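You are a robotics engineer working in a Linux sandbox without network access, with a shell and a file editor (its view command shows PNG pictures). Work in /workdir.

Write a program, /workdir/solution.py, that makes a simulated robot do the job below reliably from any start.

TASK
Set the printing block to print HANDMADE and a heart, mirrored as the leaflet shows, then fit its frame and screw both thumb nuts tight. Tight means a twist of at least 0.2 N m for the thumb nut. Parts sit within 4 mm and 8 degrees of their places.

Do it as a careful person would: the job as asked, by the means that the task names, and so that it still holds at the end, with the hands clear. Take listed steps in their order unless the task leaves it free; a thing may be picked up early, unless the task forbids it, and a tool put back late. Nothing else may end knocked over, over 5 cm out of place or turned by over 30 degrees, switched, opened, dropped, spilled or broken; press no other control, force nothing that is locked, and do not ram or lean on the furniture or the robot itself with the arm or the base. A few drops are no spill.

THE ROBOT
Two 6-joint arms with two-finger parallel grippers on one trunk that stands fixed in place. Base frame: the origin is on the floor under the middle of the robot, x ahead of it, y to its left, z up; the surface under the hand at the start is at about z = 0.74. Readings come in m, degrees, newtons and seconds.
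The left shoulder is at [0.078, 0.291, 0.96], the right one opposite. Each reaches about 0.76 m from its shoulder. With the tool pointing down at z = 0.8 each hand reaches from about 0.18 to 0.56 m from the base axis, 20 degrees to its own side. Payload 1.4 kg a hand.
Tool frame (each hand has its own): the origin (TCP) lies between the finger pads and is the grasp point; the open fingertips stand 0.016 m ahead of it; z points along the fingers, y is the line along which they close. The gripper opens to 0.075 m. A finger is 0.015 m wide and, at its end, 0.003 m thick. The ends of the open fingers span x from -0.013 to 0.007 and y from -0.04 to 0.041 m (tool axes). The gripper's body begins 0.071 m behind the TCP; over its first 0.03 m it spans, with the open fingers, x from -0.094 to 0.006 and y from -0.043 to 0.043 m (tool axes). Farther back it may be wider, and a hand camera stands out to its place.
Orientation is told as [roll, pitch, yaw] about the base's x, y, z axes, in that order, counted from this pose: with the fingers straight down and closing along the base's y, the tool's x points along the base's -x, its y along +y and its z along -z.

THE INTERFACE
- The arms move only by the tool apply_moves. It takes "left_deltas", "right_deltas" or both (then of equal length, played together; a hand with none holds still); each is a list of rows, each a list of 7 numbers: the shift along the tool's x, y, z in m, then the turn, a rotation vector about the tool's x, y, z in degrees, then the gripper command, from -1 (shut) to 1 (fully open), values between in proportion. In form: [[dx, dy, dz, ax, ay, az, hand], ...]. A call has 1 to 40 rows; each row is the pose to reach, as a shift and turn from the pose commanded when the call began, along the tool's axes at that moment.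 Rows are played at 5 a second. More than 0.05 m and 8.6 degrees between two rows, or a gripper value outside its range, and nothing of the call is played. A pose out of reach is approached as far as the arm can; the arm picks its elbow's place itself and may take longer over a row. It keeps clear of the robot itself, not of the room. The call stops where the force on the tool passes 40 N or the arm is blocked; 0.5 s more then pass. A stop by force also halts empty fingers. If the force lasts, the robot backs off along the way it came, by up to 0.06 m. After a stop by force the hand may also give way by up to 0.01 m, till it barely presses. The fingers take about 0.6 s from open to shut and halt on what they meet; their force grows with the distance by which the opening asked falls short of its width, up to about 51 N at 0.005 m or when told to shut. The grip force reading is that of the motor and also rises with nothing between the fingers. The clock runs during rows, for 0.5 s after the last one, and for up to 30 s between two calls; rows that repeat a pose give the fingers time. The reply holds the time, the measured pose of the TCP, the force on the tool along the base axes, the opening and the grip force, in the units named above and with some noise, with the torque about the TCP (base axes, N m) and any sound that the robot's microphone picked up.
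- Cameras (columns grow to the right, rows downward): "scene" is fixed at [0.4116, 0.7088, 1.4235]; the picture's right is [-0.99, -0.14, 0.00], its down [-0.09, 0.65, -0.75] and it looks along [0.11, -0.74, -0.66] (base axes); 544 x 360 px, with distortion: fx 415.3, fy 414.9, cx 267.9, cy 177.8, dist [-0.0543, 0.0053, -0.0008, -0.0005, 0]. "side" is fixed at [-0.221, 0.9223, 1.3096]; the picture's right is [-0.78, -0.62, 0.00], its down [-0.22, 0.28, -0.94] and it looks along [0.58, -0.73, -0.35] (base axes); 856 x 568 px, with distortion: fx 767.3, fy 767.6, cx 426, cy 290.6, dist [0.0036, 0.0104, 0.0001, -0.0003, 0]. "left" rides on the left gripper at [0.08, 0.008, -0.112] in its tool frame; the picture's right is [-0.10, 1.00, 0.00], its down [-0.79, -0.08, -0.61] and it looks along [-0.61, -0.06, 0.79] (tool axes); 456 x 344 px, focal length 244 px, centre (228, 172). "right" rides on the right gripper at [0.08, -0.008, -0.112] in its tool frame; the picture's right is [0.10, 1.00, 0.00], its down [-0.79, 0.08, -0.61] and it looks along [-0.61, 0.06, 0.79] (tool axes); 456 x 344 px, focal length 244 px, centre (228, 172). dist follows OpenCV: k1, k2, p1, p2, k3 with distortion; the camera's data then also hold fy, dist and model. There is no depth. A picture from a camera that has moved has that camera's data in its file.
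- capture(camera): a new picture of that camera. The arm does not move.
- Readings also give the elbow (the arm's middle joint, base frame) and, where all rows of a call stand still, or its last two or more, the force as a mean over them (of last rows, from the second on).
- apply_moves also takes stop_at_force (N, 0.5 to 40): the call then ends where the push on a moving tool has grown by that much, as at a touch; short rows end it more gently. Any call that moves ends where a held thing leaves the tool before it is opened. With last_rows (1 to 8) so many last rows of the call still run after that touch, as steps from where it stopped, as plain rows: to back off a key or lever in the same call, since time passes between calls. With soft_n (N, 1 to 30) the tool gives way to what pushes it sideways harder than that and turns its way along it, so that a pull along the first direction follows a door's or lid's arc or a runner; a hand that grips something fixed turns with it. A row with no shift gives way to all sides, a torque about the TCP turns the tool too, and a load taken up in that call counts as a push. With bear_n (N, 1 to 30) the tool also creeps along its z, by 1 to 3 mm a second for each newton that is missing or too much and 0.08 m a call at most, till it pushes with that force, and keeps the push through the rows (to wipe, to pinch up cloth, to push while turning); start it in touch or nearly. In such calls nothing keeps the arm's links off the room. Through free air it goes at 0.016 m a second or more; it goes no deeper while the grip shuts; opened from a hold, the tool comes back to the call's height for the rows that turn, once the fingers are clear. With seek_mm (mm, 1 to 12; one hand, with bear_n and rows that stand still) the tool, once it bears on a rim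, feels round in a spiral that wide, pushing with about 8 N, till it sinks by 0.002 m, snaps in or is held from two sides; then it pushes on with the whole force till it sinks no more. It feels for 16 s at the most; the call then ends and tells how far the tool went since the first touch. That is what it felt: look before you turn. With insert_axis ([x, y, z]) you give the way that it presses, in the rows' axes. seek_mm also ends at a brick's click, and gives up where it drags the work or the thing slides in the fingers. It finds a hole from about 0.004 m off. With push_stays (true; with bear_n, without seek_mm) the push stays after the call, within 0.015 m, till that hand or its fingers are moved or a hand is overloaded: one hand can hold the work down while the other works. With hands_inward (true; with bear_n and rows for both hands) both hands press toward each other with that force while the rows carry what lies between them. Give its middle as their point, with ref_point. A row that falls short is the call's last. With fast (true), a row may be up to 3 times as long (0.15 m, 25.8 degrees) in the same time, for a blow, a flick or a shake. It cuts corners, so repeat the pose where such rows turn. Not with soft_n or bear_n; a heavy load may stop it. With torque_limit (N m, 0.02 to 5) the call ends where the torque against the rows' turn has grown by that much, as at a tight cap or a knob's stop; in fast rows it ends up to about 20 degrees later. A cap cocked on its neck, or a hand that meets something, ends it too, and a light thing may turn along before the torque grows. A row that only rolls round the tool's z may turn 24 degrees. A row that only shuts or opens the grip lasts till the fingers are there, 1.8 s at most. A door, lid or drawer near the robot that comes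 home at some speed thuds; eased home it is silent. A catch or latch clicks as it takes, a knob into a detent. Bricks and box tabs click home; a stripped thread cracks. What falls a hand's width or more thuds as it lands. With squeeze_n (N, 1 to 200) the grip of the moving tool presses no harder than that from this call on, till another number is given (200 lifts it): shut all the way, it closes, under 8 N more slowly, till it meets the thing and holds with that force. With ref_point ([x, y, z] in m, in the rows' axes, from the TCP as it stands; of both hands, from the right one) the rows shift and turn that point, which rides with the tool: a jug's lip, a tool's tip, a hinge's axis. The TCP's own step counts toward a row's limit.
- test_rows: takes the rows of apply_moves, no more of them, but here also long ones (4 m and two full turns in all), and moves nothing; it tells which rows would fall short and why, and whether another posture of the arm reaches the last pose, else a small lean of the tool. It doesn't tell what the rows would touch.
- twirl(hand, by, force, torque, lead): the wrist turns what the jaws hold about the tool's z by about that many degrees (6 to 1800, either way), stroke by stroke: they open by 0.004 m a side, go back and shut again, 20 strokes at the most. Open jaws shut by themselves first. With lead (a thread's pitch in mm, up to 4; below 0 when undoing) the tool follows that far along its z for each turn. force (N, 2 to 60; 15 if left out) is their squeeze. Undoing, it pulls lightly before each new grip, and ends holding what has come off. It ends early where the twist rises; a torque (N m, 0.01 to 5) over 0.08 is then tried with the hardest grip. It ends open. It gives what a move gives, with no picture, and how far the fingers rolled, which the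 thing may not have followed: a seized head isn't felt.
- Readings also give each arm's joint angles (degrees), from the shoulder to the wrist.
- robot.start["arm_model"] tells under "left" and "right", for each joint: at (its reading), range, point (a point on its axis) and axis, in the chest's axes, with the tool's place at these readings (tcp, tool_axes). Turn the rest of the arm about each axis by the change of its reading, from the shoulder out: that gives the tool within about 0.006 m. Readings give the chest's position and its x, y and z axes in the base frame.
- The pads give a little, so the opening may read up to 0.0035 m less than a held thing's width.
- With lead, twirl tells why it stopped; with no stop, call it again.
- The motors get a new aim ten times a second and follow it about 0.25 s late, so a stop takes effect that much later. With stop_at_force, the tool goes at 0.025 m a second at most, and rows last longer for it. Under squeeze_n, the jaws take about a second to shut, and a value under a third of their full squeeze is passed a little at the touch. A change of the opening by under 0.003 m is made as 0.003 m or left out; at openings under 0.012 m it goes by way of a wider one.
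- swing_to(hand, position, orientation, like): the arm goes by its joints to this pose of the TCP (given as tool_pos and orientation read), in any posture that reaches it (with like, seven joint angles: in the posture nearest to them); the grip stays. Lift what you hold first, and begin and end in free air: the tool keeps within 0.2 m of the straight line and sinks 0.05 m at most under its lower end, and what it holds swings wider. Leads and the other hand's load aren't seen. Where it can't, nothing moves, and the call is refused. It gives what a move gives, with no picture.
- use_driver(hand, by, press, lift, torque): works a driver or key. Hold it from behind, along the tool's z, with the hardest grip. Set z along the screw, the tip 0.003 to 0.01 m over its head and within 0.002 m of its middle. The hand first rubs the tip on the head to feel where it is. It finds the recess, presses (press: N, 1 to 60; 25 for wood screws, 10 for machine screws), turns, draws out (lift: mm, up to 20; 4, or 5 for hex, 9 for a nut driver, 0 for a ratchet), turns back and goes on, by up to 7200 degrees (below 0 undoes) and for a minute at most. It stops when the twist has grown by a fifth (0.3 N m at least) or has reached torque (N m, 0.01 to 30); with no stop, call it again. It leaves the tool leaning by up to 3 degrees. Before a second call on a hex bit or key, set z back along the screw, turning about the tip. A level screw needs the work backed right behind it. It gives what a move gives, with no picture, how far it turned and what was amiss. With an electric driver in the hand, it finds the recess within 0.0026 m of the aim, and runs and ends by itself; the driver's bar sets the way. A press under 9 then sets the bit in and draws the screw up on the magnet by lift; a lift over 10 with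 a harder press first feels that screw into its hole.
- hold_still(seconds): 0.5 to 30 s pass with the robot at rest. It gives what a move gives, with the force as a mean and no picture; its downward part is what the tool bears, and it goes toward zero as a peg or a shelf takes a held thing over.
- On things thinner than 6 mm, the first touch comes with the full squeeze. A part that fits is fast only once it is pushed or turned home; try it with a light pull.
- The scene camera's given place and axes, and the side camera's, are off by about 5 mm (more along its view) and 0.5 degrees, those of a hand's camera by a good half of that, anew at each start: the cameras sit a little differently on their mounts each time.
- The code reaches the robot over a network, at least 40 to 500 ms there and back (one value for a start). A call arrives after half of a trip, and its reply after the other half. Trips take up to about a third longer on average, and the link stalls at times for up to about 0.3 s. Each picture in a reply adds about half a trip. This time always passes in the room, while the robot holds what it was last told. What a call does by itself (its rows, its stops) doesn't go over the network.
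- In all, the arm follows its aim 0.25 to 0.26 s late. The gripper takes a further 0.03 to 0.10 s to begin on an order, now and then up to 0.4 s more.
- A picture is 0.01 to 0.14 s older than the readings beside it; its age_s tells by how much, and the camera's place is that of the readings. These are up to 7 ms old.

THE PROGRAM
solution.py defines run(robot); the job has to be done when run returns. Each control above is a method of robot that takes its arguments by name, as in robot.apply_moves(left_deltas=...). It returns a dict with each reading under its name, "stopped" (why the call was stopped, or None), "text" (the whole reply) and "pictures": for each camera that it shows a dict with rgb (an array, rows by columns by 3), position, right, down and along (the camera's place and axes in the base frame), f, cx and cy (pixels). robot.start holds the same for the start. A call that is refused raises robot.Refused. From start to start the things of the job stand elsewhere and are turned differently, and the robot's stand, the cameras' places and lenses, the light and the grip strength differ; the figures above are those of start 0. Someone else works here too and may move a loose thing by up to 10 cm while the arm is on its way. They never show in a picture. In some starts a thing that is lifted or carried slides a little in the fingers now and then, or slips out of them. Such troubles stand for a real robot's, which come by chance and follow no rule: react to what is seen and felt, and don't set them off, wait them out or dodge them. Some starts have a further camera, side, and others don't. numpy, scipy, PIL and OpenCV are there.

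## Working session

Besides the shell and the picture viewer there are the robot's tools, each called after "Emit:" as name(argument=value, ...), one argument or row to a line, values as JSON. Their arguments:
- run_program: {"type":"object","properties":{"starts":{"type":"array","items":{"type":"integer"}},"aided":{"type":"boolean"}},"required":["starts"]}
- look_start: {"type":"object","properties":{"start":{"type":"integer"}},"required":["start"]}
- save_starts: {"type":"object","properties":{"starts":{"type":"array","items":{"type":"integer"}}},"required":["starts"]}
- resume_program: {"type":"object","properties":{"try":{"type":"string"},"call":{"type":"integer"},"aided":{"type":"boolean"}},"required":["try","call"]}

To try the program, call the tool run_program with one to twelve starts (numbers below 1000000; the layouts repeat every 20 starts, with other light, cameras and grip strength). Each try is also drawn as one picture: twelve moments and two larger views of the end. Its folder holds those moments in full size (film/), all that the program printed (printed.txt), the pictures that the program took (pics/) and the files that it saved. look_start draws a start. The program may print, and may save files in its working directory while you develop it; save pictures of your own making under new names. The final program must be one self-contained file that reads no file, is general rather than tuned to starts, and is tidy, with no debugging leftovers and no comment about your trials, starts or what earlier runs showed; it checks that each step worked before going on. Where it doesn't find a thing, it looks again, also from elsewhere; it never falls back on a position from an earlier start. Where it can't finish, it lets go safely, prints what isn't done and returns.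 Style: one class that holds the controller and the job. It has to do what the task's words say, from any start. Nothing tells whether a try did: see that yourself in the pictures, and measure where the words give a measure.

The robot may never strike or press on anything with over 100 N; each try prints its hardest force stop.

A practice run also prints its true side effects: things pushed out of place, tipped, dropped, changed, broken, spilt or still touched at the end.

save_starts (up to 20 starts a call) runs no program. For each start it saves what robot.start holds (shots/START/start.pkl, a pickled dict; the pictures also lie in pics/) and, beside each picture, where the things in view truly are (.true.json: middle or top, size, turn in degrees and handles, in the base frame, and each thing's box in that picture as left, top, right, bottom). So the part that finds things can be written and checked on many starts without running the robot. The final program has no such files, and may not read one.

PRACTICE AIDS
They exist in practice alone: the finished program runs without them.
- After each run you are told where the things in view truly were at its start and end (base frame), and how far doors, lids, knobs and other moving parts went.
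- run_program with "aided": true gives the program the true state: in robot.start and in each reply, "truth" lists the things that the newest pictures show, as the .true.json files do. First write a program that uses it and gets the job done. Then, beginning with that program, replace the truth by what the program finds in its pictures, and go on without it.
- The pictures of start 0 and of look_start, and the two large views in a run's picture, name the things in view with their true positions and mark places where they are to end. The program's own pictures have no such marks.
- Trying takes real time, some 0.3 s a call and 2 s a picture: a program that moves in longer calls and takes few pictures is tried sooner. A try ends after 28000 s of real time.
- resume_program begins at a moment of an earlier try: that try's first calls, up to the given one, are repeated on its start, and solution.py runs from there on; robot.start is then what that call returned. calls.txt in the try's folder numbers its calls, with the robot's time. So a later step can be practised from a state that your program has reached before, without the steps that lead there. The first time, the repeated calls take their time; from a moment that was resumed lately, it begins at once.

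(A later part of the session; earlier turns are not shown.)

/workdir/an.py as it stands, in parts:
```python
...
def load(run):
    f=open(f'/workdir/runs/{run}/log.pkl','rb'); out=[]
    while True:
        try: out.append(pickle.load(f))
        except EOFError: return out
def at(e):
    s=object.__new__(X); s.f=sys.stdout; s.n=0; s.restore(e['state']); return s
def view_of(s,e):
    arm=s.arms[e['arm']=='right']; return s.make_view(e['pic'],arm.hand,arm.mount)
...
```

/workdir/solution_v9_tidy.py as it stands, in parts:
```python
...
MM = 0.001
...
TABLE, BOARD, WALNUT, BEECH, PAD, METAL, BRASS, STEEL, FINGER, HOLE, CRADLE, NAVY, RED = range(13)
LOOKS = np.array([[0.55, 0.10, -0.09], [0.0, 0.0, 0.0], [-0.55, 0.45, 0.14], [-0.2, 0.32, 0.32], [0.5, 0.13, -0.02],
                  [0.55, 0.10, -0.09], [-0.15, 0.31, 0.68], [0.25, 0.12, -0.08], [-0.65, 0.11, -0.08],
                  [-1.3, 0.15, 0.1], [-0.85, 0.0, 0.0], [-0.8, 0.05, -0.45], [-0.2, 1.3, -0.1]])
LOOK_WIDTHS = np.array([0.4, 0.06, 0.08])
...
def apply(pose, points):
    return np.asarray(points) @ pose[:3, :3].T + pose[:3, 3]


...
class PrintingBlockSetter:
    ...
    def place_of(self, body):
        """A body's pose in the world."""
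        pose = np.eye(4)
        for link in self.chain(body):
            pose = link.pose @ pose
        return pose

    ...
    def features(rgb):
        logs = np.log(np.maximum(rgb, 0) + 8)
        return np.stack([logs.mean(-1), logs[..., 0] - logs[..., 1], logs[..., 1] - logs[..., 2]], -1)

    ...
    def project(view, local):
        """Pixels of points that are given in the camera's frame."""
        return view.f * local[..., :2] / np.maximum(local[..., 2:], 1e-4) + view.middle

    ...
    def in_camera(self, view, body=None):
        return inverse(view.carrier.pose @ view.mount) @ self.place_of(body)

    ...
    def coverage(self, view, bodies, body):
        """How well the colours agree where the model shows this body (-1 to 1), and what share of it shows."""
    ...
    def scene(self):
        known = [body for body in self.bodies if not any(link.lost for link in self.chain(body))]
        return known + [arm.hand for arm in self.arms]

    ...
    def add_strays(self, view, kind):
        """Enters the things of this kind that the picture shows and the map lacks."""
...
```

View /workdir/runs/042_start206/film/11_729s.png

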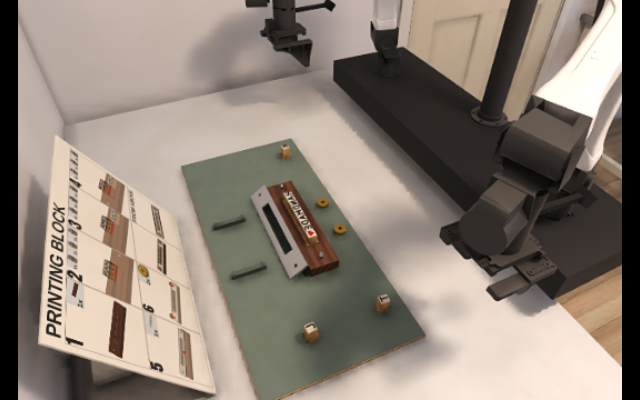

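```bash
cd /workdir && python3 - <<'E'
import cv2,numpy as np
n=['242_left','244_left','247_left','252_left','256_left','259_left','263_left','265_left','271_left']
ims=[cv2.resize(cv2.imread(f'runs/042_start206/pics/{k}.png'),(456,344)) for k in n]
for i,k in zip(ims,n): cv2.putText(i,k,(4,18),0,0.6,(0,255,255),2)
cv2.imwrite('tmp/o.png',np.vstack([np.hstack(ims[i:i+3]) for i in (0,3,6)]))
E
cat res.py; cat hk.py; cat fake.py | head -80; cat xs.py | head -40
```

```text
"""res.py RUN CALL body.py: builds solution.py that restores the logged state at that call and runs body.py (s = controller)."""
import sys,os,pickle,base64,zlib,textwrap
run,call,body=sys.argv[1],int(sys.argv[2]),sys.argv[3]
os.system('cd /workdir && python3 build.py xd.py')
f=open(f'/workdir/runs/{run}/log.pkl','rb'); st=None
try:
    while True:
        e=pickle.load(f)
        if e['n']==call: st=e['state']
except EOFError: pass
assert st
open('/workdir/solution.py','a').write('''
import base64,zlib
STATE=%r
def run(robot):
    np.set_printoptions(precision=2,suppress=True,linewidth=250,legacy='1.25')
    s=object.__new__(X); s.robot=robot; s.f=open('trace.txt','w'); s.lf=open('log.pkl','wb'); s.n=%d; s.npic=0; s.truth=None; s.row_checked=True; s.twists=dict(left=0.,right=0.); s.result_checked=s.frame_pressed=False
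    s.restore(pickle.loads(zlib.decompress(base64.b64decode(STATE)))); L,R=s.arms; s.reply=robot.start
    try:
%s
    except Trouble as t: print('TROUBLE',t)
    s.say('END')
'''%(base64.b64encode(zlib.compress(pickle.dumps(st))).decode(),call,textwrap.indent(open(body).read(),' '*8)))
S['X'].press_end=lambda s,arm:0.0
_tw=S['X'].twist
S['X'].twist=lambda s,*a:(_tw(s,*a),0.4)[1]
_st=S['X'].stroke
def st(s,arm,nut,end):
    n=[b for b in f.B if b.kind=='nut']; b=min(n,key=lambda b:np.linalg.norm((f.V.place_of(b)-s.place_of(nut))[:3,3])); P=f.V.place_of(b)
    _st(s,arm,nut,end); s.set_opening(arm,.0385); b.pose=P; b.pose[2,3]=max(.0296,P[2,3]-.002)
S['X'].stroke=st
_wk=S['X'].work
def wk(s):
    H=f.B[2].pose
    for n,l in enumerate(TYPE):
        b=[b for b in s.of_kind('block') if b.letter==l and b.parent is None][0]; t=min(f.B[6:],key=lambda t:np.linalg.norm((t.pose-b.pose)[:3,3]))
        t.pose=H@PLACES[n]; b.pose,b.parent,b.shape,b.covariance=PLACES[n],s.holder,SHAPES['type'],None
    f.B[3].pose=H@shift(0,0,.024); s.frame.pose=shift(0,0,.024); s.frame.parent=s.holder
    for t,b,y in zip(f.B[4:6],s.of_kind('nut'),(.11,-.11)): t.pose=H@shift(0,y,.036); b.pose=shift(0,y,.036); b.parent=s.holder; b.covariance=50*s.unrest(b)
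    s.of_kind('nut')[1].lost=True
    _wk(s)
S['X'].work=wk
_co=S['X'].close_on
def co(s,arm,body,*a):
    if body.kind!='holder': _co(s,arm,body,*a)
S['X'].close_on=co
"""Local stand-in for the robot: python3 fake.py START [hook.py]. Ray-cast pictures, joint offsets, attach-on-grip physics."""
import sys,pickle,json,os,time,numpy as np,cv2
from scipy.spatial.transform import Rotation
S={}; exec(compile(open('/workdir/solution.py').read(),'solution.py','exec'),S); globals().update({k:v for k,v in S.items() if not k.startswith('__')})
LAY=[('H',80,-185,6),('M',10,-185,-4),('E',-60,-185,183),('D',80,-245,177),('A',10,-245,3),('K',-60,-245,0),('N',80,185,-3),('heart',10,185,180),('D',-60,185,4),('L',80,245,5),('A',10,245,2),('T',-60,245,-6)]
class Fake:
    class Refused(Exception): pass
    def __init__(s,n):
        s.start=st=pickle.load(open(f'/workdir/shots/{n}/start.pkl','rb')); s.rng=np.random.default_rng(n)
        V=s.V=object.__new__(PrintingBlockSetter); V.robot=s; s.arms={h:V.make_arm(h) for h in('left','right')}; s.calls=s.pics=0; s.t=0; s.hook=None; s.worst={}
        t=[t for t in json.load(open(f'/workdir/shots/{n}/pics/000_scene.true.json'))['things'] if t['name']=='type holder'][0]
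        W=shift(*t['centre'][:2])@turn(0,0,(t['yaw']+90)*DEG); b=V.make_body
        s.B=[b('board',W@shift(.045)),b('cradle',W@shift(.135)),b('holder',W),b('frame',W@shift(.135,0,.012)),b('nut',W@shift(-.073,.044)),b('nut',W@shift(-.073,-.044))]
        for l,x,y,a in LAY: s.B.append(b('block',W@shift(x*MM,y*MM)@turn(0,0,a*DEG))); s.B[-1].letter=l
        for a in s.arms.values():
            a.off=s.rng.normal(size=6)*np.array([.5,.8,.8,2,1,1])*DEG; a.nominal_mount=a.mount; a.mount=shift(*s.rng.normal(size=3)*2*MM)@a.mount; a.cmd=V.forward(a,a.joints)[0]; a.opening=.075; s.put(a,a.cmd)
        st['pictures']['scene']=s.capture('scene')['pictures']['scene']
    def put(s,a,pose):
        q=s.V.solve(a,pose)
        if s.V.room(a,q)<-10*DEG or q[2]<0 or np.any(np.delete(np.minimum(q-a.limits[:,0],a.limits[:,1]-q),2)<0): print('FAKE out of reach',a.name,(q/DEG).round())
        a.drag=np.clip(a.drag+(q-a.joints)/(.1*DEG),-1,1); a.joints=q; a.read=s.V.forward(a,q)[0]; a.hand.pose=s.V.forward(a,q+a.off-BACKLASH*a.drag)[0]; a.hand.shape=hand_shape(round(a.opening/MM))
    def reply(s):
        r=dict(stopped=None,text='',clock=s.t,pictures={})
        for h,a in s.arms.items():
            r[h+'_tool_pos']=list((a.read[:3,3]+[0,0,.748]).round(4)); r[h+'_orientation']=list(Rotation.from_matrix(a.read[:3,:3]@DOWN[:3,:3].T).as_euler('xyz',degrees=True).round(1))
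            r[h+'_opening']=a.opening; r[h+'_grip_force']=20*(a.held is not None); r[h+'_contact_force']=r[h+'_mean force']=[0,0,0]; r[h+'_ft_torque']=[0,0,0]
        return r
    def jaw(s,a,w):
        if a.held is not None and w>a.opening+.001:
            b=a.held; P=s.V.place_of(b); b.parent=None; a.held=None; k=np.argmax(abs(P[2,:3])); up=P[:3,k]*np.sign(P[2,k]); c=np.cross(up,[0,0,1])
            P=moved(P,np.r_[0,0,0,c/max(np.linalg.norm(c),1e-9)*np.arccos(min(1,up[2]))]); l=apply(inverse(s.B[2].pose),P[:3,3]); on=abs(l[0])<.03 and abs(l[1])<.128
            z={'block':.012 if abs(l[0])<.002 else .024,'frame':.024,'nut':.037}[b.kind] if on else 0; dz=z-apply(P,b.shape.corners)[:,2].min()
            print('FAKE release',b.kind,b.letter,'at',(l*1e3).round(1),'drop %.1f tilt %.1f'%(-dz*1e3,np.arccos(min(1,up[2]))/DEG)); b.pose=shift(0,0,dz)@P
        if a.held is None and w<a.opening:
            for b in s.B[3:]:
                P=inverse(a.hand.pose)@s.V.place_of(b); g=apply(inverse(P),grid([-.004,0,.004],np.linspace(-a.opening/2,a.opening/2,80),[3*MM,8*MM,13*MM]))
                hit=np.any([np.all(g@p.planes[:,:3].T+p.planes[:,3]<0,1) for p in b.shape.parts],0)
                if hit.sum()>20 and b.parent is None:
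                    y=apply(P,g[hit])[:,1]
                    if np.ptp(y)>w:
                        if b.kind=='block':
                            k=np.argmax(abs(P[1,:3])); ax=P[:3,k]*np.sign(P[1,k]); P=moved(P,np.r_[0,0,0,np.cross(ax,[0,1,0])]); P=shift(0,-apply(P,[0,0,.024])[1])@P
                        else: P=shift(0,-(y.max()+y.min())/2)@P
                        b.pose=P; b.parent=a.hand; a.held=b; a.opening=np.ptp(y); break
        if a.held is None: a.opening=w
    def touch(s,a):
        for who in [a.hand]+([a.held] if a.held else []):
            pts=apply(s.V.place_of(who),np.vstack([who.shape.corners,who.shape.pieces.mean(1)]))
            d={'ground':pts[:,2].min()}
            for b in s.B[1:]:
                if b is not a.held and np.linalg.norm(s.V.place_of(b)[:3,3]-a.hand.pose[:3,3])<.25:
                    g=apply(inverse(s.V.place_of(b)),pts); d[b.kind+str(b.letter)]=min((g@p.planes[:,:3].T+p.planes[:,3]).max(1).min() for p in b.shape.parts)
            for k,x in d.items():
                if x<-.0025 and s.worst.get((who.kind,k))!=s.calls: s.worst[who.kind,k]=s.calls; print('FAKE hit call',s.calls,a.name,who.kind,k,round(x*1e3,1))
    def apply_moves(s,**kw):
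        s.calls+=1
        for h,a in s.arms.items():
            rows=kw.get(h+'_deltas')
            if rows:
                assert len(rows)<=40; last=np.eye(4)
                for r in rows:
                    T=moved(np.eye(4),np.r_[r[:3],np.array(r[3:6])*DEG]); d=step_to(last,T); last=T; assert -1<=r[6]<=1
                    assert np.linalg.norm(d[:3])<=.05 and np.linalg.norm(d[3:])<=8.6*DEG*(3 if kw.get('fast') else 1),('row too long',d)
                    q0=s.V.solve(a,a.cmd@T); q=np.clip(a.joints,q0-FRICTION,q0+FRICTION); s.put(a,s.V.forward(a,q)[0]); s.jaw(a,(r[6]+1)/2*.075); s.touch(a)
                a.cmd=a.cmd@T; s.t+=len(rows)*.2+.5; s.put(a,a.read)
        if s.hook: s.hook(s)
        return s.reply()
    def hold_still(s,seconds): return s.reply()
    def capture(s,camera):
        s.pics+=1; s.calls+=s.pics>1; V=s.V; P=dict(s.start['pictures'][camera]); P.pop('dist',None)
        if camera in s.arms: a=s.arms[camera]; C=a.read@a.nominal_mount; v=V.make_view(P,a.hand,a.mount); P.update(position=(C[:3,3]+[0,0,.748]).round(4),right=C[:3,0],down=C[:3,1],along=C[:3,2])
        else: v=V.make_view(P,V.make_body('camera',V.camera_pose(P)@shift(.003,.002,.004)),np.eye(4))
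        w,h=v.size; px=(grid(np.arange(w*2.),np.arange(h*2.)).reshape(h*2,w*2,2)-.5)/2; B=s.B+[a.hand for a in s.arms.values()]
        idx,face,mat,dep=V.cast(v,B,px); F=LOOKS[mat].copy(); F[...,0]+=np.where(np.isin(mat,(WALNUT,BEECH,METAL,BRASS)),((face*7)%5-2)*.13,0)
        for n,b in enumerate(B):
            m=(idx==n)&(mat==PAD)
            if b.kind=='block' and m.any():
                l=apply(inverse(V.in_camera(v,b)),V.rays(v,px[m])*dep[m][:,None])/MM; ink=glyph_image(b.letter)[(16-l[:,0]*2).astype(int).clip(0,31),(14-l[:,1]*2).astype(int).clip(0,27)]>.5
                F[m]=np.where(ink[:,None],LOOKS[RED if b.letter=='heart' else NAVY],F[m])
        F+=[4.8,-.04,.15]; g=F[...,0]-(F[...,1]-F[...,2])/3; rgb=np.maximum(np.exp(np.stack([g+F[...,1],g,g-F[...,2]],-1))-8,0).astype(np.float32)
_steps=X.open_steps
X.open_steps=lambda s:[x for x in _steps(s) if 'screw' not in x[0] and 'finished' not in x[0]]
```

View /workdir/tmp/o.png

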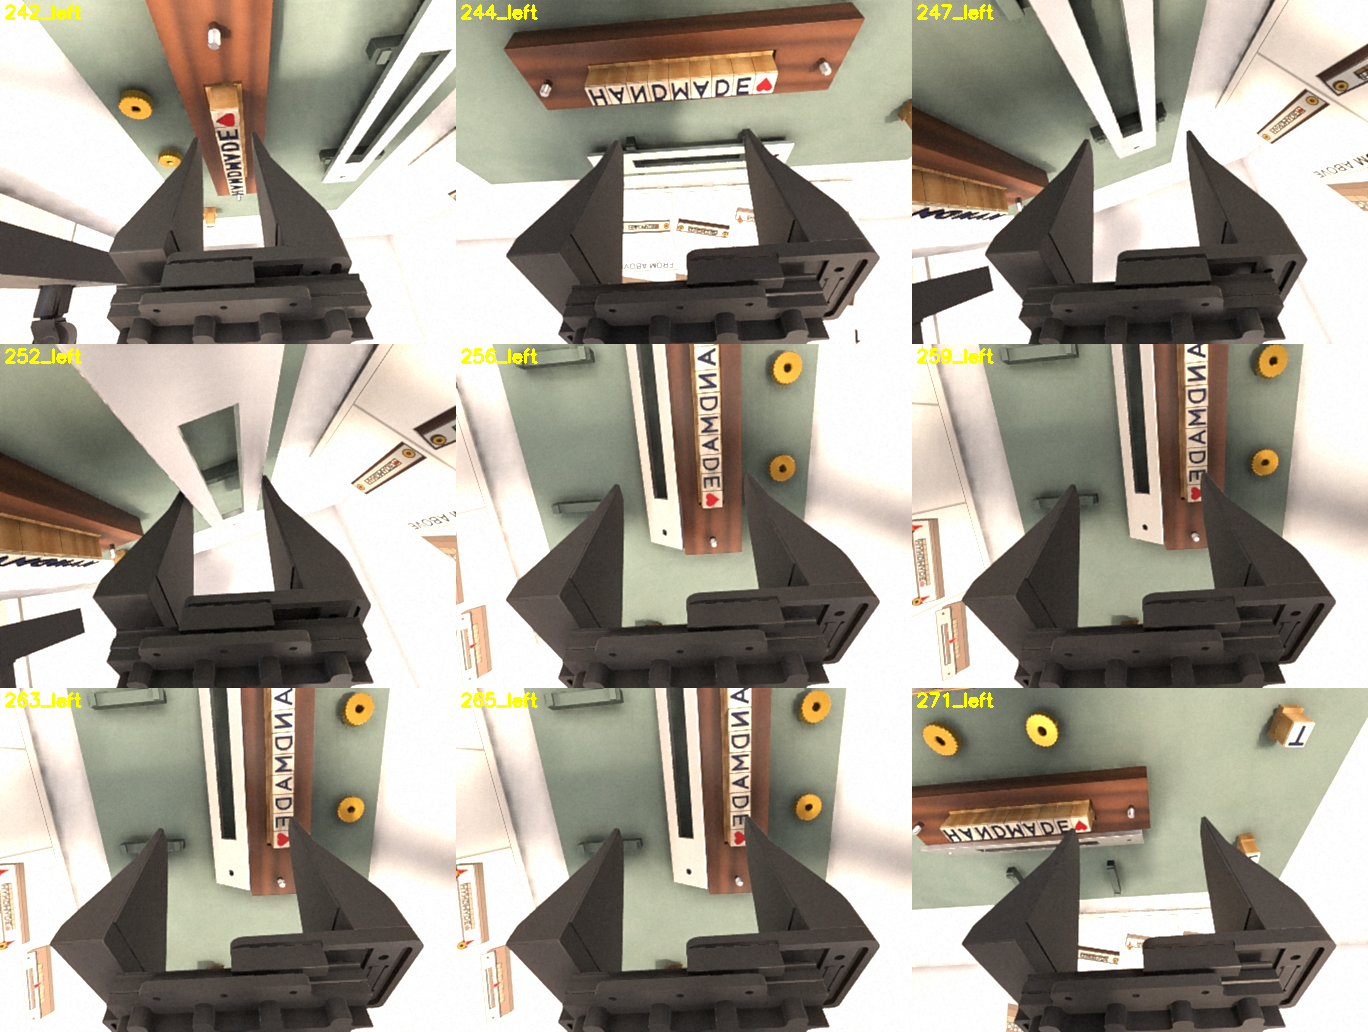

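```bash
cd /workdir && for f in b1.py b2.py b3.py b4.py xt.py; do echo "--- $f"; cat $f; done; python3 build.py xd.py
```

```text
--- b1.py
s.check_row()
s.fit_frame()
--- b2.py
def feel(arm,mm,n):
    axis=[float(v) for v in arm.hand.pose[:3,:3].T@[0,0,-1]]
    try: s.send(arm,np.zeros((2,6)),bear_n=n,seek_mm=mm,insert_axis=axis)
    except Trouble as t: print(t)
    arm.command=arm.aim=arm.joints
    print(s.reply['text'][:700])
for k in range(3):
    feel(L,3,6)
    s.watch(R,s.frame)
--- b3.py
arm=L
def stud(h,yaw): return s.holder.pose@shift(0,110*MM*arm.side,h)@turn(0,0,yaw)
nut=max(s.of_kind('nut'),key=lambda b:b.pose[1,3]*arm.side)
yaws=np.arange(0,360,15)*DEG
assert s.fetch(nut,[stud(STUD_TOP,y) for y in yaws[::2]],10*MM,arm)
J=s.joints_for(arm,np.array([stud(STUD_TOP,y)@inverse(nut.pose) for y in yaws]))
yaw=yaws[np.argmin(np.abs(J[:,5]))]
def tool(h,x=0,y=0): return shift(x*MM,y*MM)@stud(STUD_TOP+h*MM,yaw)@inverse(nut.pose)
def show(t): s.say('NUT',t,s.rel(nut),nut.shown,round(nut.agreement,2),s.tru(nut))
s.travel(arm,tool(12)); s.sight(arm,nut); show('high')
for x,y in (0,0),(2,0),(0,2),(-2,0),(0,-2),(3,0),(0,3),(-3,0),(0,-3),(1.5,1.5),(-1.5,-1.5):
    s.settle(arm,tool(3,x,y),1*MM); s.sight(arm,nut); show(f'hover {x} {y}')
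    s.glide(arm,tool(-5,x,y),pace=3*MM,free=False); s.sight(arm,nut); show('down')
    s.glide(arm,tool(4,x,y),pace=3*MM,free=False)
--- b4.py
def show(tag,n=2):
    a=R; out=[]; jr=s.reply['right_joint angles']
    for k in range(n):
        r=robot.capture(camera='right'); T=r['truth']
        j=s.solve(a,s.camera_pose(r['pictures']['right'])@inverse(a.mount))
        est=apply(s.true_pose(a,j)@h.pose,[0,0,0.018])+[0,0,BOARD_HEIGHT]
        out.append(((np.array([t['centre'] for t in T if ' h ' in t['name']][0])-est)*1e3).round())
    print(tag,'read',jr[1],jr[3],jr[4],'mine',(a.joints[1:4]/DEG).round(1),'aim',(a.aim[1:4]/DEG).round(),*out)
h=s.loose_block('H'); arm=s.fetch(h,[s.holder.pose@PLACES[0]])
show('risen',1)
B=np.array([30,46.5-6,58.9,-125.8,13.4,52])*DEG
def go(J,n): s.play(R,[R.aim+(J-R.aim)*k for k in eased(n)])
go(R.aim-np.array([0,6,-5,0,0,0])*DEG,6); go(B,25); show('B')
for bend in (30,24,20,16,12):
    A=B+np.array([0,0.55,-1,0.45,0,0])*(58.9-bend)*DEG
    go(A,14); show('A %d'%bend); go(A-np.array([0,3,0,0,0,0])*DEG,5); show(' up',1); go(B,9); show('  B')
--- xt.py
def run(robot):
    np.set_printoptions(precision=1,suppress=True,linewidth=250,legacy='1.25')
    s=X(robot); s.find_kit(); s.survey()
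    for arm in s.arms:
        out=[]
        for lean in (10,-10,-25,-45):
            pose=hand_pose((0,90*arm.side,24),0,lean,0,FINGERTIP)
            if not np.isfinite(s.strain(arm,(s.holder.pose@pose)[None])[0]): continue
            arm.grip=0
            s.travel(arm,s.holder.pose@raised(pose,25*MM)); s.look(arm)
            err=arm.errors.copy(),arm.error_covariance.copy(); row=[]
            for d in (-1,-4,-7,-10):
                s.glide(arm,s.holder.pose@raised(pose,d*MM),pace=6*MM,free=False)
                rd=apply(arm.hand.pose,np.array(FINGERTIP)*MM)[2]; F=s.reply[arm.name+'_contact_force'][2]
                arm.error_covariance[PLAY,PLAY]+=spread(3,3,3,1,1,1); s.look(arm)
                row.append('%.0fN read %.1f seen %.1f'%(F,rd*1e3-24,apply(arm.hand.pose,np.array(FINGERTIP)*MM)[2]*1e3-24))
                arm.errors,arm.error_covariance=err[0].copy(),err[1].copy()
            s.rise(arm,HOVER); print(arm.name,lean,' | '.join(row))
```

Emit:
run_program(
  starts=[206,205],
  aided=true,
)

```text
start 206: the program ran to its end; ended at 1179 s after 515 calls; force stops 0; side effects: none; picture: runs/043_start206/film.png
truly, at the start (base frame, m): type holder middle [0.478, 0.054, 0.768], turned -91.0 degrees; letter h block middle [0.556, -0.132, 0.766], turned -85.0 degrees; letter a block middle [0.491, 0.299, 0.766], turned -89.0 degrees; letter n block middle [0.56, 0.238, 0.766], turned -94.0 degrees; letter d block middle [0.42, 0.24, 0.766], turned -87.0 degrees; letter m block middle [0.486, -0.131, 0.766], turned -95.0 degrees; letter a block middle [0.485, -0.191, 0.766], turned -88.0 degrees; letter d block middle [0.555, -0.192, 0.766], turned 86.0 degrees; letter e block middle [0.416, -0.13, 0.766], turned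 92.0 degrees; heart block middle [0.49, 0.239, 0.766], turned 89.0 degrees; locking frame middle [0.613, 0.052, 0.763], turned -91.0 degrees; thumb nut middle [0.406, 0.099, 0.754], turned -91.0 degrees; thumb nut middle [0.405, 0.011, 0.754], turned -91.0 degrees; letter t block middle [0.421, 0.3, 0.766], turned -97.0 degrees; printing project board middle [0.523, 0.053, 0.751], turned -91.0 degrees; letter l block middle [0.561, 0.298, 0.766], turned -86.0 degrees
truly, at the end (base frame, m): type holder middle [0.479, 0.054, 0.768], turned -92.0 degrees; letter h block middle [0.477, -0.008, 0.778], turned -92.0 degrees; letter a block middle [0.478, 0.008, 0.778], turned -92.0 degrees; letter n block middle [0.478, 0.023, 0.778], turned -93.0 degrees; letter d block middle [0.479, 0.039, 0.778], turned -93.0 degrees; letter m block middle [0.48, 0.055, 0.778], turned -93.0 degrees; letter a block middle [0.48, 0.071, 0.778], turned -93.0 degrees; letter d block middle [0.481, 0.087, 0.778], turned -92.0 degrees; letter e block middle [0.481, 0.103, 0.778], turned -92.0 degrees; heart block middle [0.482, 0.119, 0.778], turned -92.0 degrees; locking frame middle [0.48, 0.055, 0.775], turned -92.0 degrees; thumb nut middle [0.484, 0.164, 0.784], turned -52.0 degrees; thumb nut middle [0.475, -0.056, 0.784], turned -81.0 degrees; letter t block middle [0.421, 0.3, 0.766], turned -97.0 degrees; letter k block middle [0.415, -0.19, 0.766], turned -91.0 degrees; letter l block middle [0.561, 0.298, 0.766], turned -86.0 degrees
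The printing block is set. Twist on the nuts: 0.36 and 0.40 N m.
calls 515 pics 113 cpu 47

start 205: the program ran to its end; ended at 1369 s after 551 calls; force stops 0; side effects: none; picture: runs/043_start205/film.png
truly, at the start (base frame, m): type holder middle [0.473, 0.053, 0.768], turned -87.0 degrees; letter h block middle [0.562, -0.128, 0.766], turned -81.0 degrees; letter a block middle [0.471, 0.299, 0.766], turned -85.0 degrees; letter n block middle [0.544, 0.242, 0.766], turned -90.0 degrees; letter d block middle [0.404, 0.235, 0.766], turned -83.0 degrees; letter m block middle [0.492, -0.131, 0.766], turned -91.0 degrees; letter a block middle [0.495, -0.191, 0.766], turned -84.0 degrees; letter d block middle [0.565, -0.187, 0.766], turned 90.0 degrees; letter e block middle [0.423, -0.134, 0.766], turned 96.0 degrees; heart block middle [0.474, 0.239, 0.766], turned 93.0 degrees; locking frame middle [0.608, 0.06, 0.763], turned -87.0 degrees; thumb nut middle [0.398, 0.094, 0.754], turned -87.0 degrees; thumb nut middle [0.403, 0.006, 0.754], turned -87.0 degrees; letter t block middle [0.402, 0.295, 0.766], turned -93.0 degrees; letter l block middle [0.541, 0.302, 0.766], turned -82.0 degrees; printing project board middle [0.518, 0.056, 0.751], turned -87.0 degrees
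truly, at the end (base frame, m): type holder middle [0.476, 0.053, 0.768], turned -89.0 degrees; letter h block middle [0.477, -0.009, 0.778], turned -89.0 degrees; letter a block middle [0.476, 0.007, 0.778], turned -89.0 degrees; letter n block middle [0.476, 0.023, 0.778], turned -89.0 degrees; letter d block middle [0.476, 0.039, 0.778], turned -89.0 degrees; letter m block middle [0.475, 0.055, 0.778], turned -89.0 degrees; letter a block middle [0.475, 0.07, 0.778], turned -89.0 degrees; letter d block middle [0.475, 0.086, 0.778], turned -89.0 degrees; letter e block middle [0.475, 0.102, 0.778], turned -89.0 degrees; heart block middle [0.475, 0.118, 0.778], turned -89.0 degrees; locking frame middle [0.476, 0.054, 0.775], turned -89.0 degrees; thumb nut middle [0.474, 0.163, 0.784], turned -9.0 degrees; thumb nut middle [0.478, -0.057, 0.784], turned -123.0 degrees; letter t block middle [0.402, 0.294, 0.766], turned -93.0 degrees; letter k block middle [0.425, -0.194, 0.766], turned -87.0 degrees; letter l block middle [0.541, 0.302, 0.766], turned -82.0 degrees
An attempt to set the M in place 5 failed: the fingers would catch the next block.
An attempt to set the A in place 6 failed: the fingers would catch the next block.
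The printing block is set. Twist on the nuts: 0.36 and 0.43 N m.
calls 551 pics 122 cpu 42
```

```bash
cd /workdir && grep -n "STEP" runs/043_start206/trace.txt | sed -n 10,22p; ls runs/042_start205/pics | grep png | tail -n +75 | tr '\n' ' '; grep -n "can't be gripped" src/*.py; grep -n "def fetch" -A9 src/p7_hand.py
```

```text
129:112 STEP set the A in place 6 t239 wall 266
148:129 STEP set the D in place 7 t280 wall 313
163:142 STEP set the D in place 7 t312 wall 346
180:157 STEP set the E in place 8 t353 wall 393
194:169 STEP set the E in place 8 t384 wall 422
213:186 STEP set the heart in place 9 t427 wall 471
232:203 STEP check the row t472 wall 520
236:205 STEP fit the frame t478 wall 524
272:234 STEP press the frame down t526 wall 590
285:244 STEP set the left nut on its stud t556 wall 614
306:259 STEP set the right nut on its stud t586 wall 645
334:280 STEP screw the left nut tight t624 wall 689
448:392 STEP screw the right nut tight t887 wall 1340
302_right.png 304_left.png 305_right.png 310_left.png 316_right.png 321_left.png 329_left.png 332_left.png 335_left.png 338_right.png 347_right.png 349_right.png 351_scene.png 353_right.png 355_right.png 358_left.png 360_left.png 362_left.png 365_right.png 368_right.png 370_right.png 372_right.png 374_right.png 376_right.png 378_scene.png 380_right.png 382_right.png 385_left.png 387_left.png 389_left.png 392_right.png 395_right.png 397_right.png 399_right.png 401_right.png 403_right.png 405_scene.png 407_right.png 409_right.png 412_left.png 414_left.png 416_left.png 419_right.png 421_right.png 424_right.png 426_right.png 428_right.png 430_right.png 432_scene.png 434_right.png 436_right.png 439_left.png 441_left.png 443_left.png 446_right.png 448_right.png 450_right.png 453_right.png 455_scene.png 457_right.png 459_right.png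 462_left.png 464_left.png 466_left.png 469_right.png 471_right.png 473_right.png 475_right.png 478_right.png 480_scene.png 482_right.png 484_right.png 487_left.png 489_left.png 491_left.png 494_right.png 496_right.png 498_right.png 500_right.png 507_right.png 511_right.png 514_right.png 517_right.png 520_left.png 523_left.png 525_right.png 529_left.png 537_left.png 544_left.png 551_left.png 559_left.png 566_left.png 573_left.png 580_left.png 588_left.png 595_left.png 602_left.png 610_left.png 617_left.png 624_left.png 641_right.png 645_right.png 647_left.png 651_right.png 658_right.png 665_right.png 673_right.png 680_right.png 687_right.png 694_right.png 701_right.png 709_right.png 716_right.png 723_right.png 730_right.png 737_right.png 745_right.png 759_left.png src/p6_plan.py:126:        raise Trouble(f"the {body.kind} can't be gripped where it seems to lie")
75:    def fetch(self, body, goals, headroom=0.0, last_arm=None, direct=True):
76-        """Takes up a part. Returns the arm if it can carry it to a goal; else sets it down for a better grip."""
77-        arm, grip, spot = self.plan(body, goals, headroom, last_arm, direct)
78-        self.pick(arm, body, grip)
79-        if spot is None:
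80-            return arm
81-        return self.put_down(arm, spot)
82-
```

View /workdir/runs/042_start205/film.png

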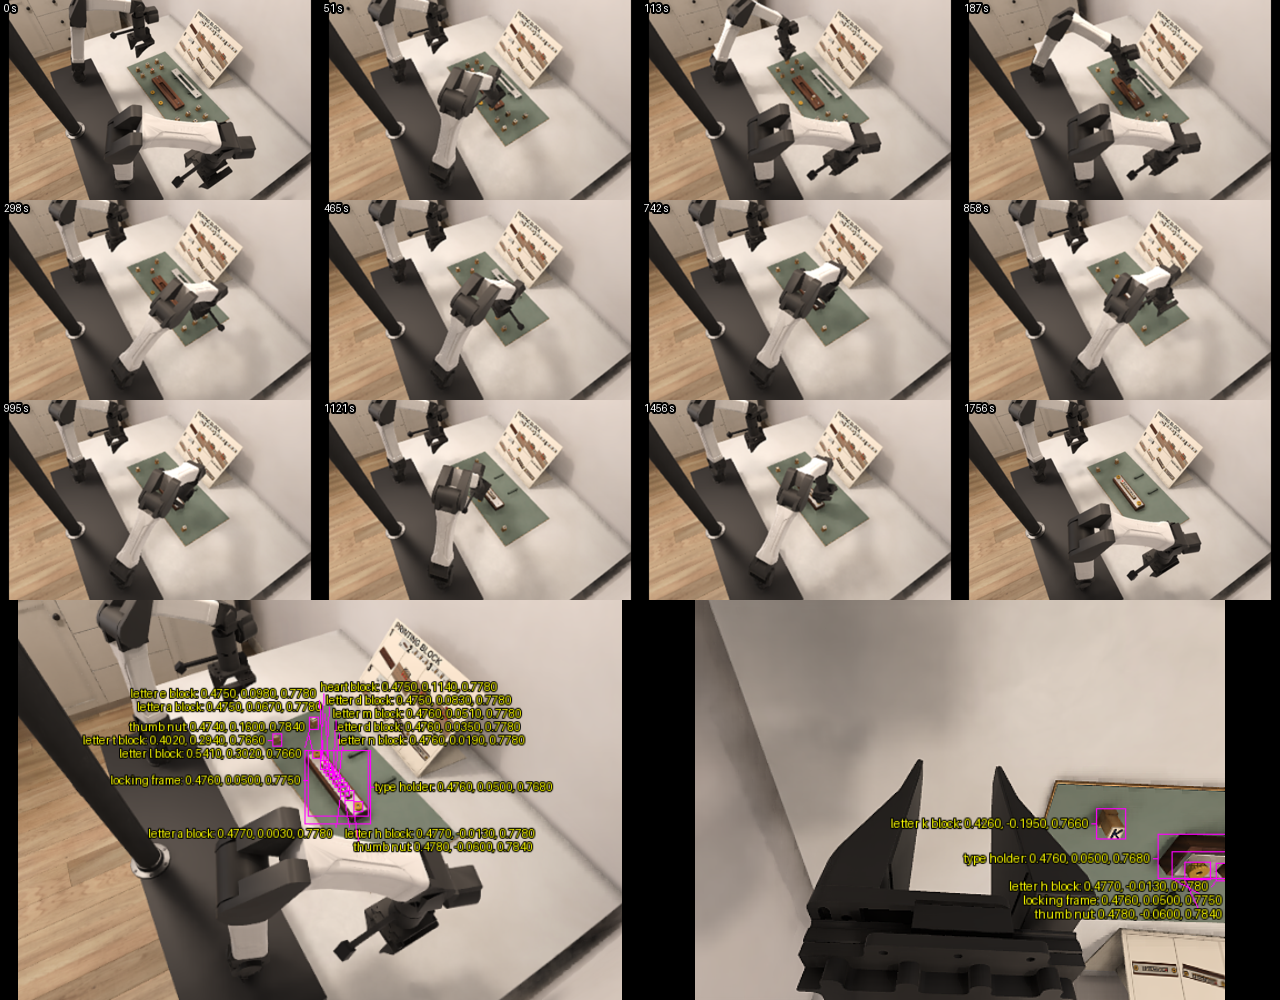

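```bash
cd /workdir && python3 - <<'E'
import cv2,numpy as np
n=['338_right','347_right','349_right','353_right','355_right','365_right','372_right','374_right','496_right','498_right','500_right','507_right']
ims=[cv2.resize(cv2.imread(f'runs/042_start205/pics/{k}.png'),(456,344)) for k in n]
for i,k in zip(ims,n): cv2.putText(i,k,(4,18),0,0.6,(0,255,255),2)
cv2.imwrite('tmp/o.png',np.vstack([np.hstack(ims[i:i+3]) for i in (0,3,6,9)]))
E
```

```text
(no output)
```

View /workdir/tmp/o.png

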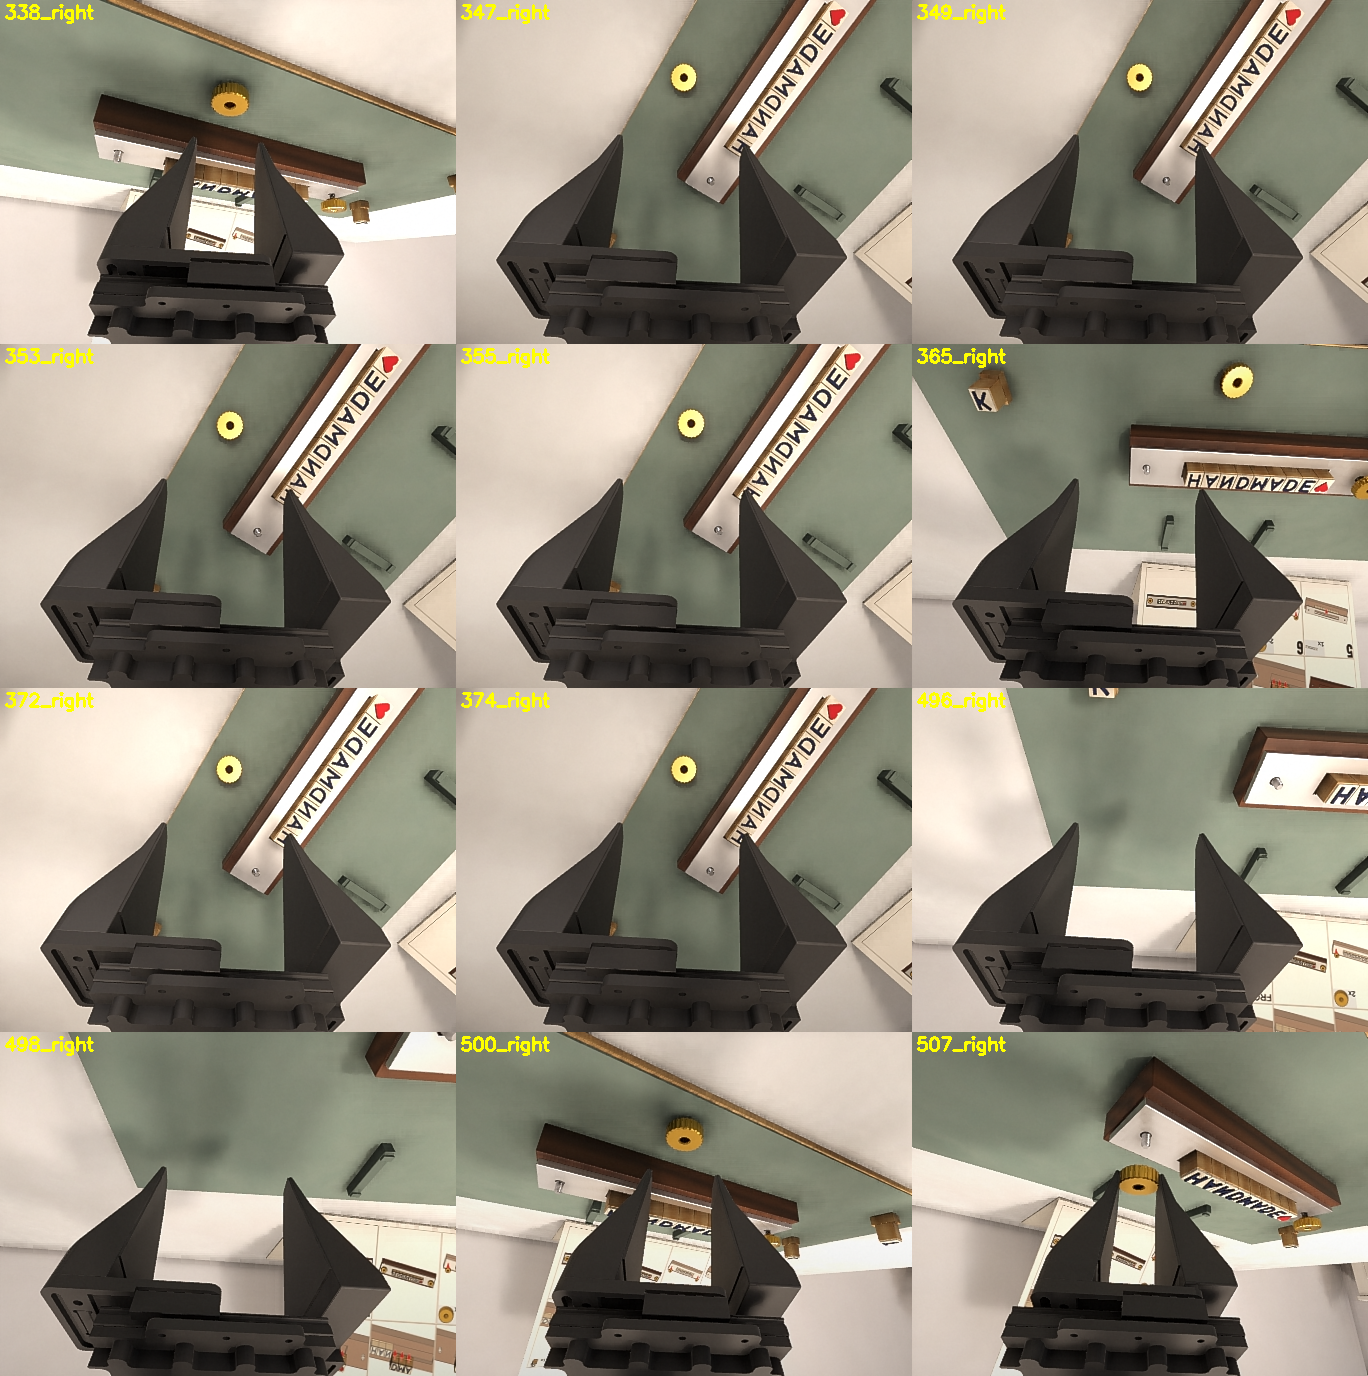

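```bash
cd /workdir && cat > t40.py <<'E'
exec(open('/workdir/an.py').read())
np.set_printoptions(precision=2,suppress=True)
for name,(cx,cy) in (('347_right',(227,77)),('365_right',(325,38)),('500_right',(228,104)),('338_right',(229,102))):
    rgb=cv2.imread(f'runs/042_start205/pics/{name}.png')[...,::-1].astype(np.float32)
    L=X.features(cv2.GaussianBlur(rgb,(0,0),0.7))
    green=np.median(L[cy+20:cy+30,cx-30:cx+10].reshape(-1,3),0) if name[:3] in('347','365') else np.median(L[60:80,100:180].reshape(-1,3),0)
    for dx,dy in((8,0),(-8,0),(0,-8),(0,8)):
        l=L[cy+dy,cx+dx]-green; d=np.square((l-LOOKS)/LOOK_WIDTHS).sum(1)
        print(name,rgb[cy+dy,cx+dx],l,'best',d.argmin(),d.min().round(1),'brass',d[BRASS].round(1))
E
python3 t40.py; cat t33.py | head -40; ls runs | tr '\n' ' ' | tail -c 1500
```

```text
347_right [254. 253. 151.] [0.6  0.03 0.33] best 1 19.7 brass 44.3
347_right [255. 231. 111.] [0.47 0.12 0.53] best 6 15.4 brass 15.4
347_right [254. 244. 129.] [0.54 0.07 0.45] best 3 23.7 brass 27.9
347_right [255. 252. 138.] [0.57 0.04 0.41] best 3 26.8 brass 34.4
365_right [251. 241. 136.] [0.68 0.06 0.39] best 3 23.7 brass 34.6
365_right [249. 247. 148.] [0.72 0.03 0.33] best 1 20.2 brass 45.9
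365_right [248. 248. 166.] [0.75 0.02 0.22] best 1 11.4 brass 61.0
365_right [251. 229. 119.] [0.63 0.11 0.45] best 3 19.4 brass 23.0
500_right [197. 143.  52.] [0.17 0.34 0.77] best 6 2.1 brass 2.1
500_right [196. 142.  51.] [0.16 0.34 0.77] best 6 2.1 brass 2.1
500_right [153. 113.  44.] [-0.17  0.35  0.85] best 6 5.1 brass 5.1
500_right [142.  98.  28.] [-0.08  0.35  0.75] best 6 1.2 brass 1.2
338_right [220. 159.  58.] [0.15 0.34 0.76] best 6 1.9 brass 1.9
338_right [213. 154.  56.] [0.11 0.34 0.77] best 6 2.1 brass 2.1
338_right [210. 155.  63.] [0.08 0.33 0.73] best 6 0.8 brass 0.8
338_right [220. 164.  75.] [0.12 0.33 0.65] best 6 0.7 brass 0.7
exec(open('an.py').read())
class R:
    Refused=Exception
    def __init__(s,n): s.start=pickle.load(open(f'shots/{n}/start.pkl','rb'))
class Y(PrintingBlockSetter):
    def add_large_body(s,view,kind):
        s.view=view; r=super().add_large_body(view,kind); print('   ->',(step_to(np.eye(4),s.bodies[-1].pose)*SC)[[0,1,5]]); return r
    def locate(s,*a):
        r=super().locate(*a); print('  ',a[2],a[3],(step_to(np.eye(4),r[0])*SC)[[0,1,5]],round(r[1],2)); return r
    def park(s,arm): raise Trouble('retry')
ims=[]
for n in sys.argv[1:]:
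    s=Y(R(n)); print(n)
    try: s.find_kit()
    except Trouble: pass
    v=s.view; B=s.scene(); E=s.visible_edges(v,B); s.find_edges(v,E,3); sc=3
    im=cv2.resize(v.rgb.clip(0,255).astype(np.uint8)[...,::-1],None,fx=sc,fy=sc,interpolation=cv2.INTER_CUBIC)
    for m,a,f,r in zip(E.middle,E.along,E.found,E.offset):
        c=(255,0,0) if not f else (0,255,0) if abs(r)<0.8 else (0,0,255)
        cv2.line(im,tuple((((m-a*0.3+0.5)*sc-0.5)*16).round().astype(int)),tuple((((m+a*0.3+0.5)*sc-0.5)*16).round().astype(int)),c,1,cv2.LINE_AA,4)
    x,y=(s.project(v,s.in_camera(v,s.board)[:3,3])*3).astype(int); y=min(y,1080-300)
    g=cv2.resize(((v.scores[...,METAL]+1)*127).astype(np.uint8),None,fx=sc,fy=sc,interpolation=cv2.INTER_NEAREST)
    ims.append(np.hstack([im[y-300:y+300,x-350:x+350],np.dstack([g]*3)[y-300:y+300,x-350:x+350]]))
cv2.imwrite('tmp/o.png',np.vstack(ims))
002_start0 003_start4 004_start0 004_start8 005_start8 006_start3 006_start8 007_start3 007_start8 008_start1 008_start6 009_start3 010_start3 011_start3 012_start1 012_start3 013_start1 013_start3 014_start1 015_start1 016_start1 017_start1 018_start1 019_start1 020_start1 021_start1 022_start2 022_start4 023_start4 023_start5 023_start6 023_start7 023_start8 023_start9 024_start9 025_start9 026_start9 027_start9 028_start9 029_start10 029_start11 029_start12 029_start13 029_start14 029_start15 029_start16 029_start17 029_start18 029_start19 029_start26 029_start29 030_start14 031_start40 031_start41 031_start42 031_start43 031_start44 031_start45 031_start46 031_start47 031_start48 031_start49 031_start53 031_start57 032_start41 032_start45 033_start43 033_start45 033_start52 033_start58 034_start100 034_start101 034_start102 034_start103 034_start104 034_start105 034_start106 034_start107 034_start108 034_start109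 034_start110 034_start111 035_start100 035_start107 035_start108 035_start111 035_start112 035_start113 035_start114 035_start115 035_start116 035_start117 035_start118 035_start119 041_start1006 041_start1015 041_start1018 041_start1029 041_start1033 041_start1034 041_start1043 041_start1044 041_start1050 041_start1057 041_start1061 041_start119 042_start200 042_start201 042_start202 042_start203 042_start204 042_start205 042_start206 042_start207 042_start208 042_start209 042_start210 042_start211 043_start205 043_start206 
```

```bash
cd /workdir && cp -r src src_v9b 2>/dev/null; cat > t41.py <<'E'
"""t41.py KIND STRIDE: share of tracked things that add_strays finds again when they are declared lost"""
exec(open('/workdir/an.py').read())
import glob,os
kind,stride=sys.argv[1],int(sys.argv[2]); tag=sys.argv[3]
runs=[os.path.basename(p) for p in sorted(glob.glob('runs/04[13]_*')+glob.glob('runs/035_*'))]
miss=[];tot=0;false=0;k=0
for run in runs:
    m0=len(miss);t0=tot
    for i,e in enumerate([e for e in load(run) if 'pic' in e]):
        if not e['fitted']: continue
        s=at(e); s.frame_pressed=False
        if any(a.held for a in s.arms): continue
        v=view_of(s,e)
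        for j,b in enumerate(s.bodies):
            if b.kind!=kind or b.parent is not None or b.lost or b.shown<4 or b.agreement<.3: continue
            p=apply(s.in_camera(v,b),b.shape.middle); px=s.project(v,p)
            if np.linalg.norm(p)>0.3 or np.any(px<20) or np.any(px>v.size-20): continue
            if s.coverage(v,s.scene(),b)[1]<(.5 if kind=='frame' else .9): continue
            k+=1
            if k%stride: continue
            t=at(e); w=view_of(t,e); c=t.bodies[j]; P=apply(c.pose,c.shape.middle); c.lost=True; n=len(t.bodies)
            t.add_strays(w,kind); tot+=1
            if c.lost or np.linalg.norm(apply(t.place_of(c),c.shape.middle)-P)>6*MM:
                false+=not c.lost
                x,y=px.astype(int); im=cv2.getRectSubPix(e['pic']['rgb'][...,::-1].copy(),(60,60) if kind!='frame' else (300,300),(float(x),float(y))); im=cv2.resize(im,(150,150))
                cv2.putText(im,f"{run[9:]}:{i+1}{'' if c.lost else ' X'}",(2,12),0,0.45,(255,255,0),1); miss.append(im)
    print(run,len(miss)-m0,'/',tot-t0,end='; ',flush=True)
print('\nTOTAL missed',len(miss),'of',tot,'misplaced',false)
miss=miss[:60]
while len(miss)%10 or not miss: miss.append(np.zeros((150,150,3),np.uint8))
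cv2.imwrite(f'tmp/miss_{tag}.png',np.vstack([np.hstack(miss[i:i+10]) for i in range(0,len(miss),10)]))
E
export OMP_NUM_THREADS=1; (time python3 t41.py nut 2 nut0) > tmp/a.txt 2>&1 & (time python3 t41.py block 4 block0) > tmp/b.txt 2>&1; wait; cat tmp/a.txt tmp/b.txt
```

```text
035_start100 1 / 15; 035_start107 0 / 16; 035_start108 0 / 16; 035_start111 0 / 12; 035_start112 0 / 16; 035_start113 1 / 14; 035_start114 0 / 16; 035_start115 0 / 18; 035_start116 2 / 17; 035_start117 1 / 17; 035_start118 0 / 15; 035_start119 0 / 5; 041_start1006 0 / 15; 041_start1015 1 / 16; 041_start1018 0 / 16; 041_start1029 0 / 15; 041_start1033 1 / 13; 041_start1034 0 / 16; 041_start1043 0 / 14; 041_start1044 1 / 15; 041_start1050 0 / 18; 041_start1057 1 / 14; 041_start1061 0 / 15; 041_start119 2 / 16; 043_start205 0 / 16; 043_start206 0 / 16; 
TOTAL missed 11 of 392 misplaced 1

real	3m31.241s
user	3m25.186s
sys	0m2.916s
035_start100 1 / 21; 035_start107 1 / 25; 035_start108 0 / 24; 035_start111 0 / 19; 035_start112 0 / 24; 035_start113 0 / 18; 035_start114 0 / 21; 035_start115 0 / 22; 035_start116 1 / 24; 035_start117 0 / 22; 035_start118 0 / 23; 035_start119 0 / 28; 041_start1006 0 / 24; 041_start1015 1 / 21; 041_start1018 3 / 22; 041_start1029 0 / 21; 041_start1033 0 / 18; 041_start1034 0 / 23; 041_start1043 0 / 20; 041_start1044 0 / 23; 041_start1050 0 / 20; 041_start1057 0 / 19; 041_start1061 0 / 24; 041_start119 0 / 24; 043_start205 0 / 22; 043_start206 1 / 22; 
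TOTAL missed 8 of 574 misplaced 6

real	8m17.334s
user	8m11.020s
sys	0m2.247s
```

```bash
cd /workdir && python3 -c "
import cv2,numpy as np
cv2.imwrite('tmp/o.png',np.vstack([cv2.imread('tmp/miss_nut0.png'),cv2.imread('tmp/miss_block0.png')]))"
```

```text
(no output)
```

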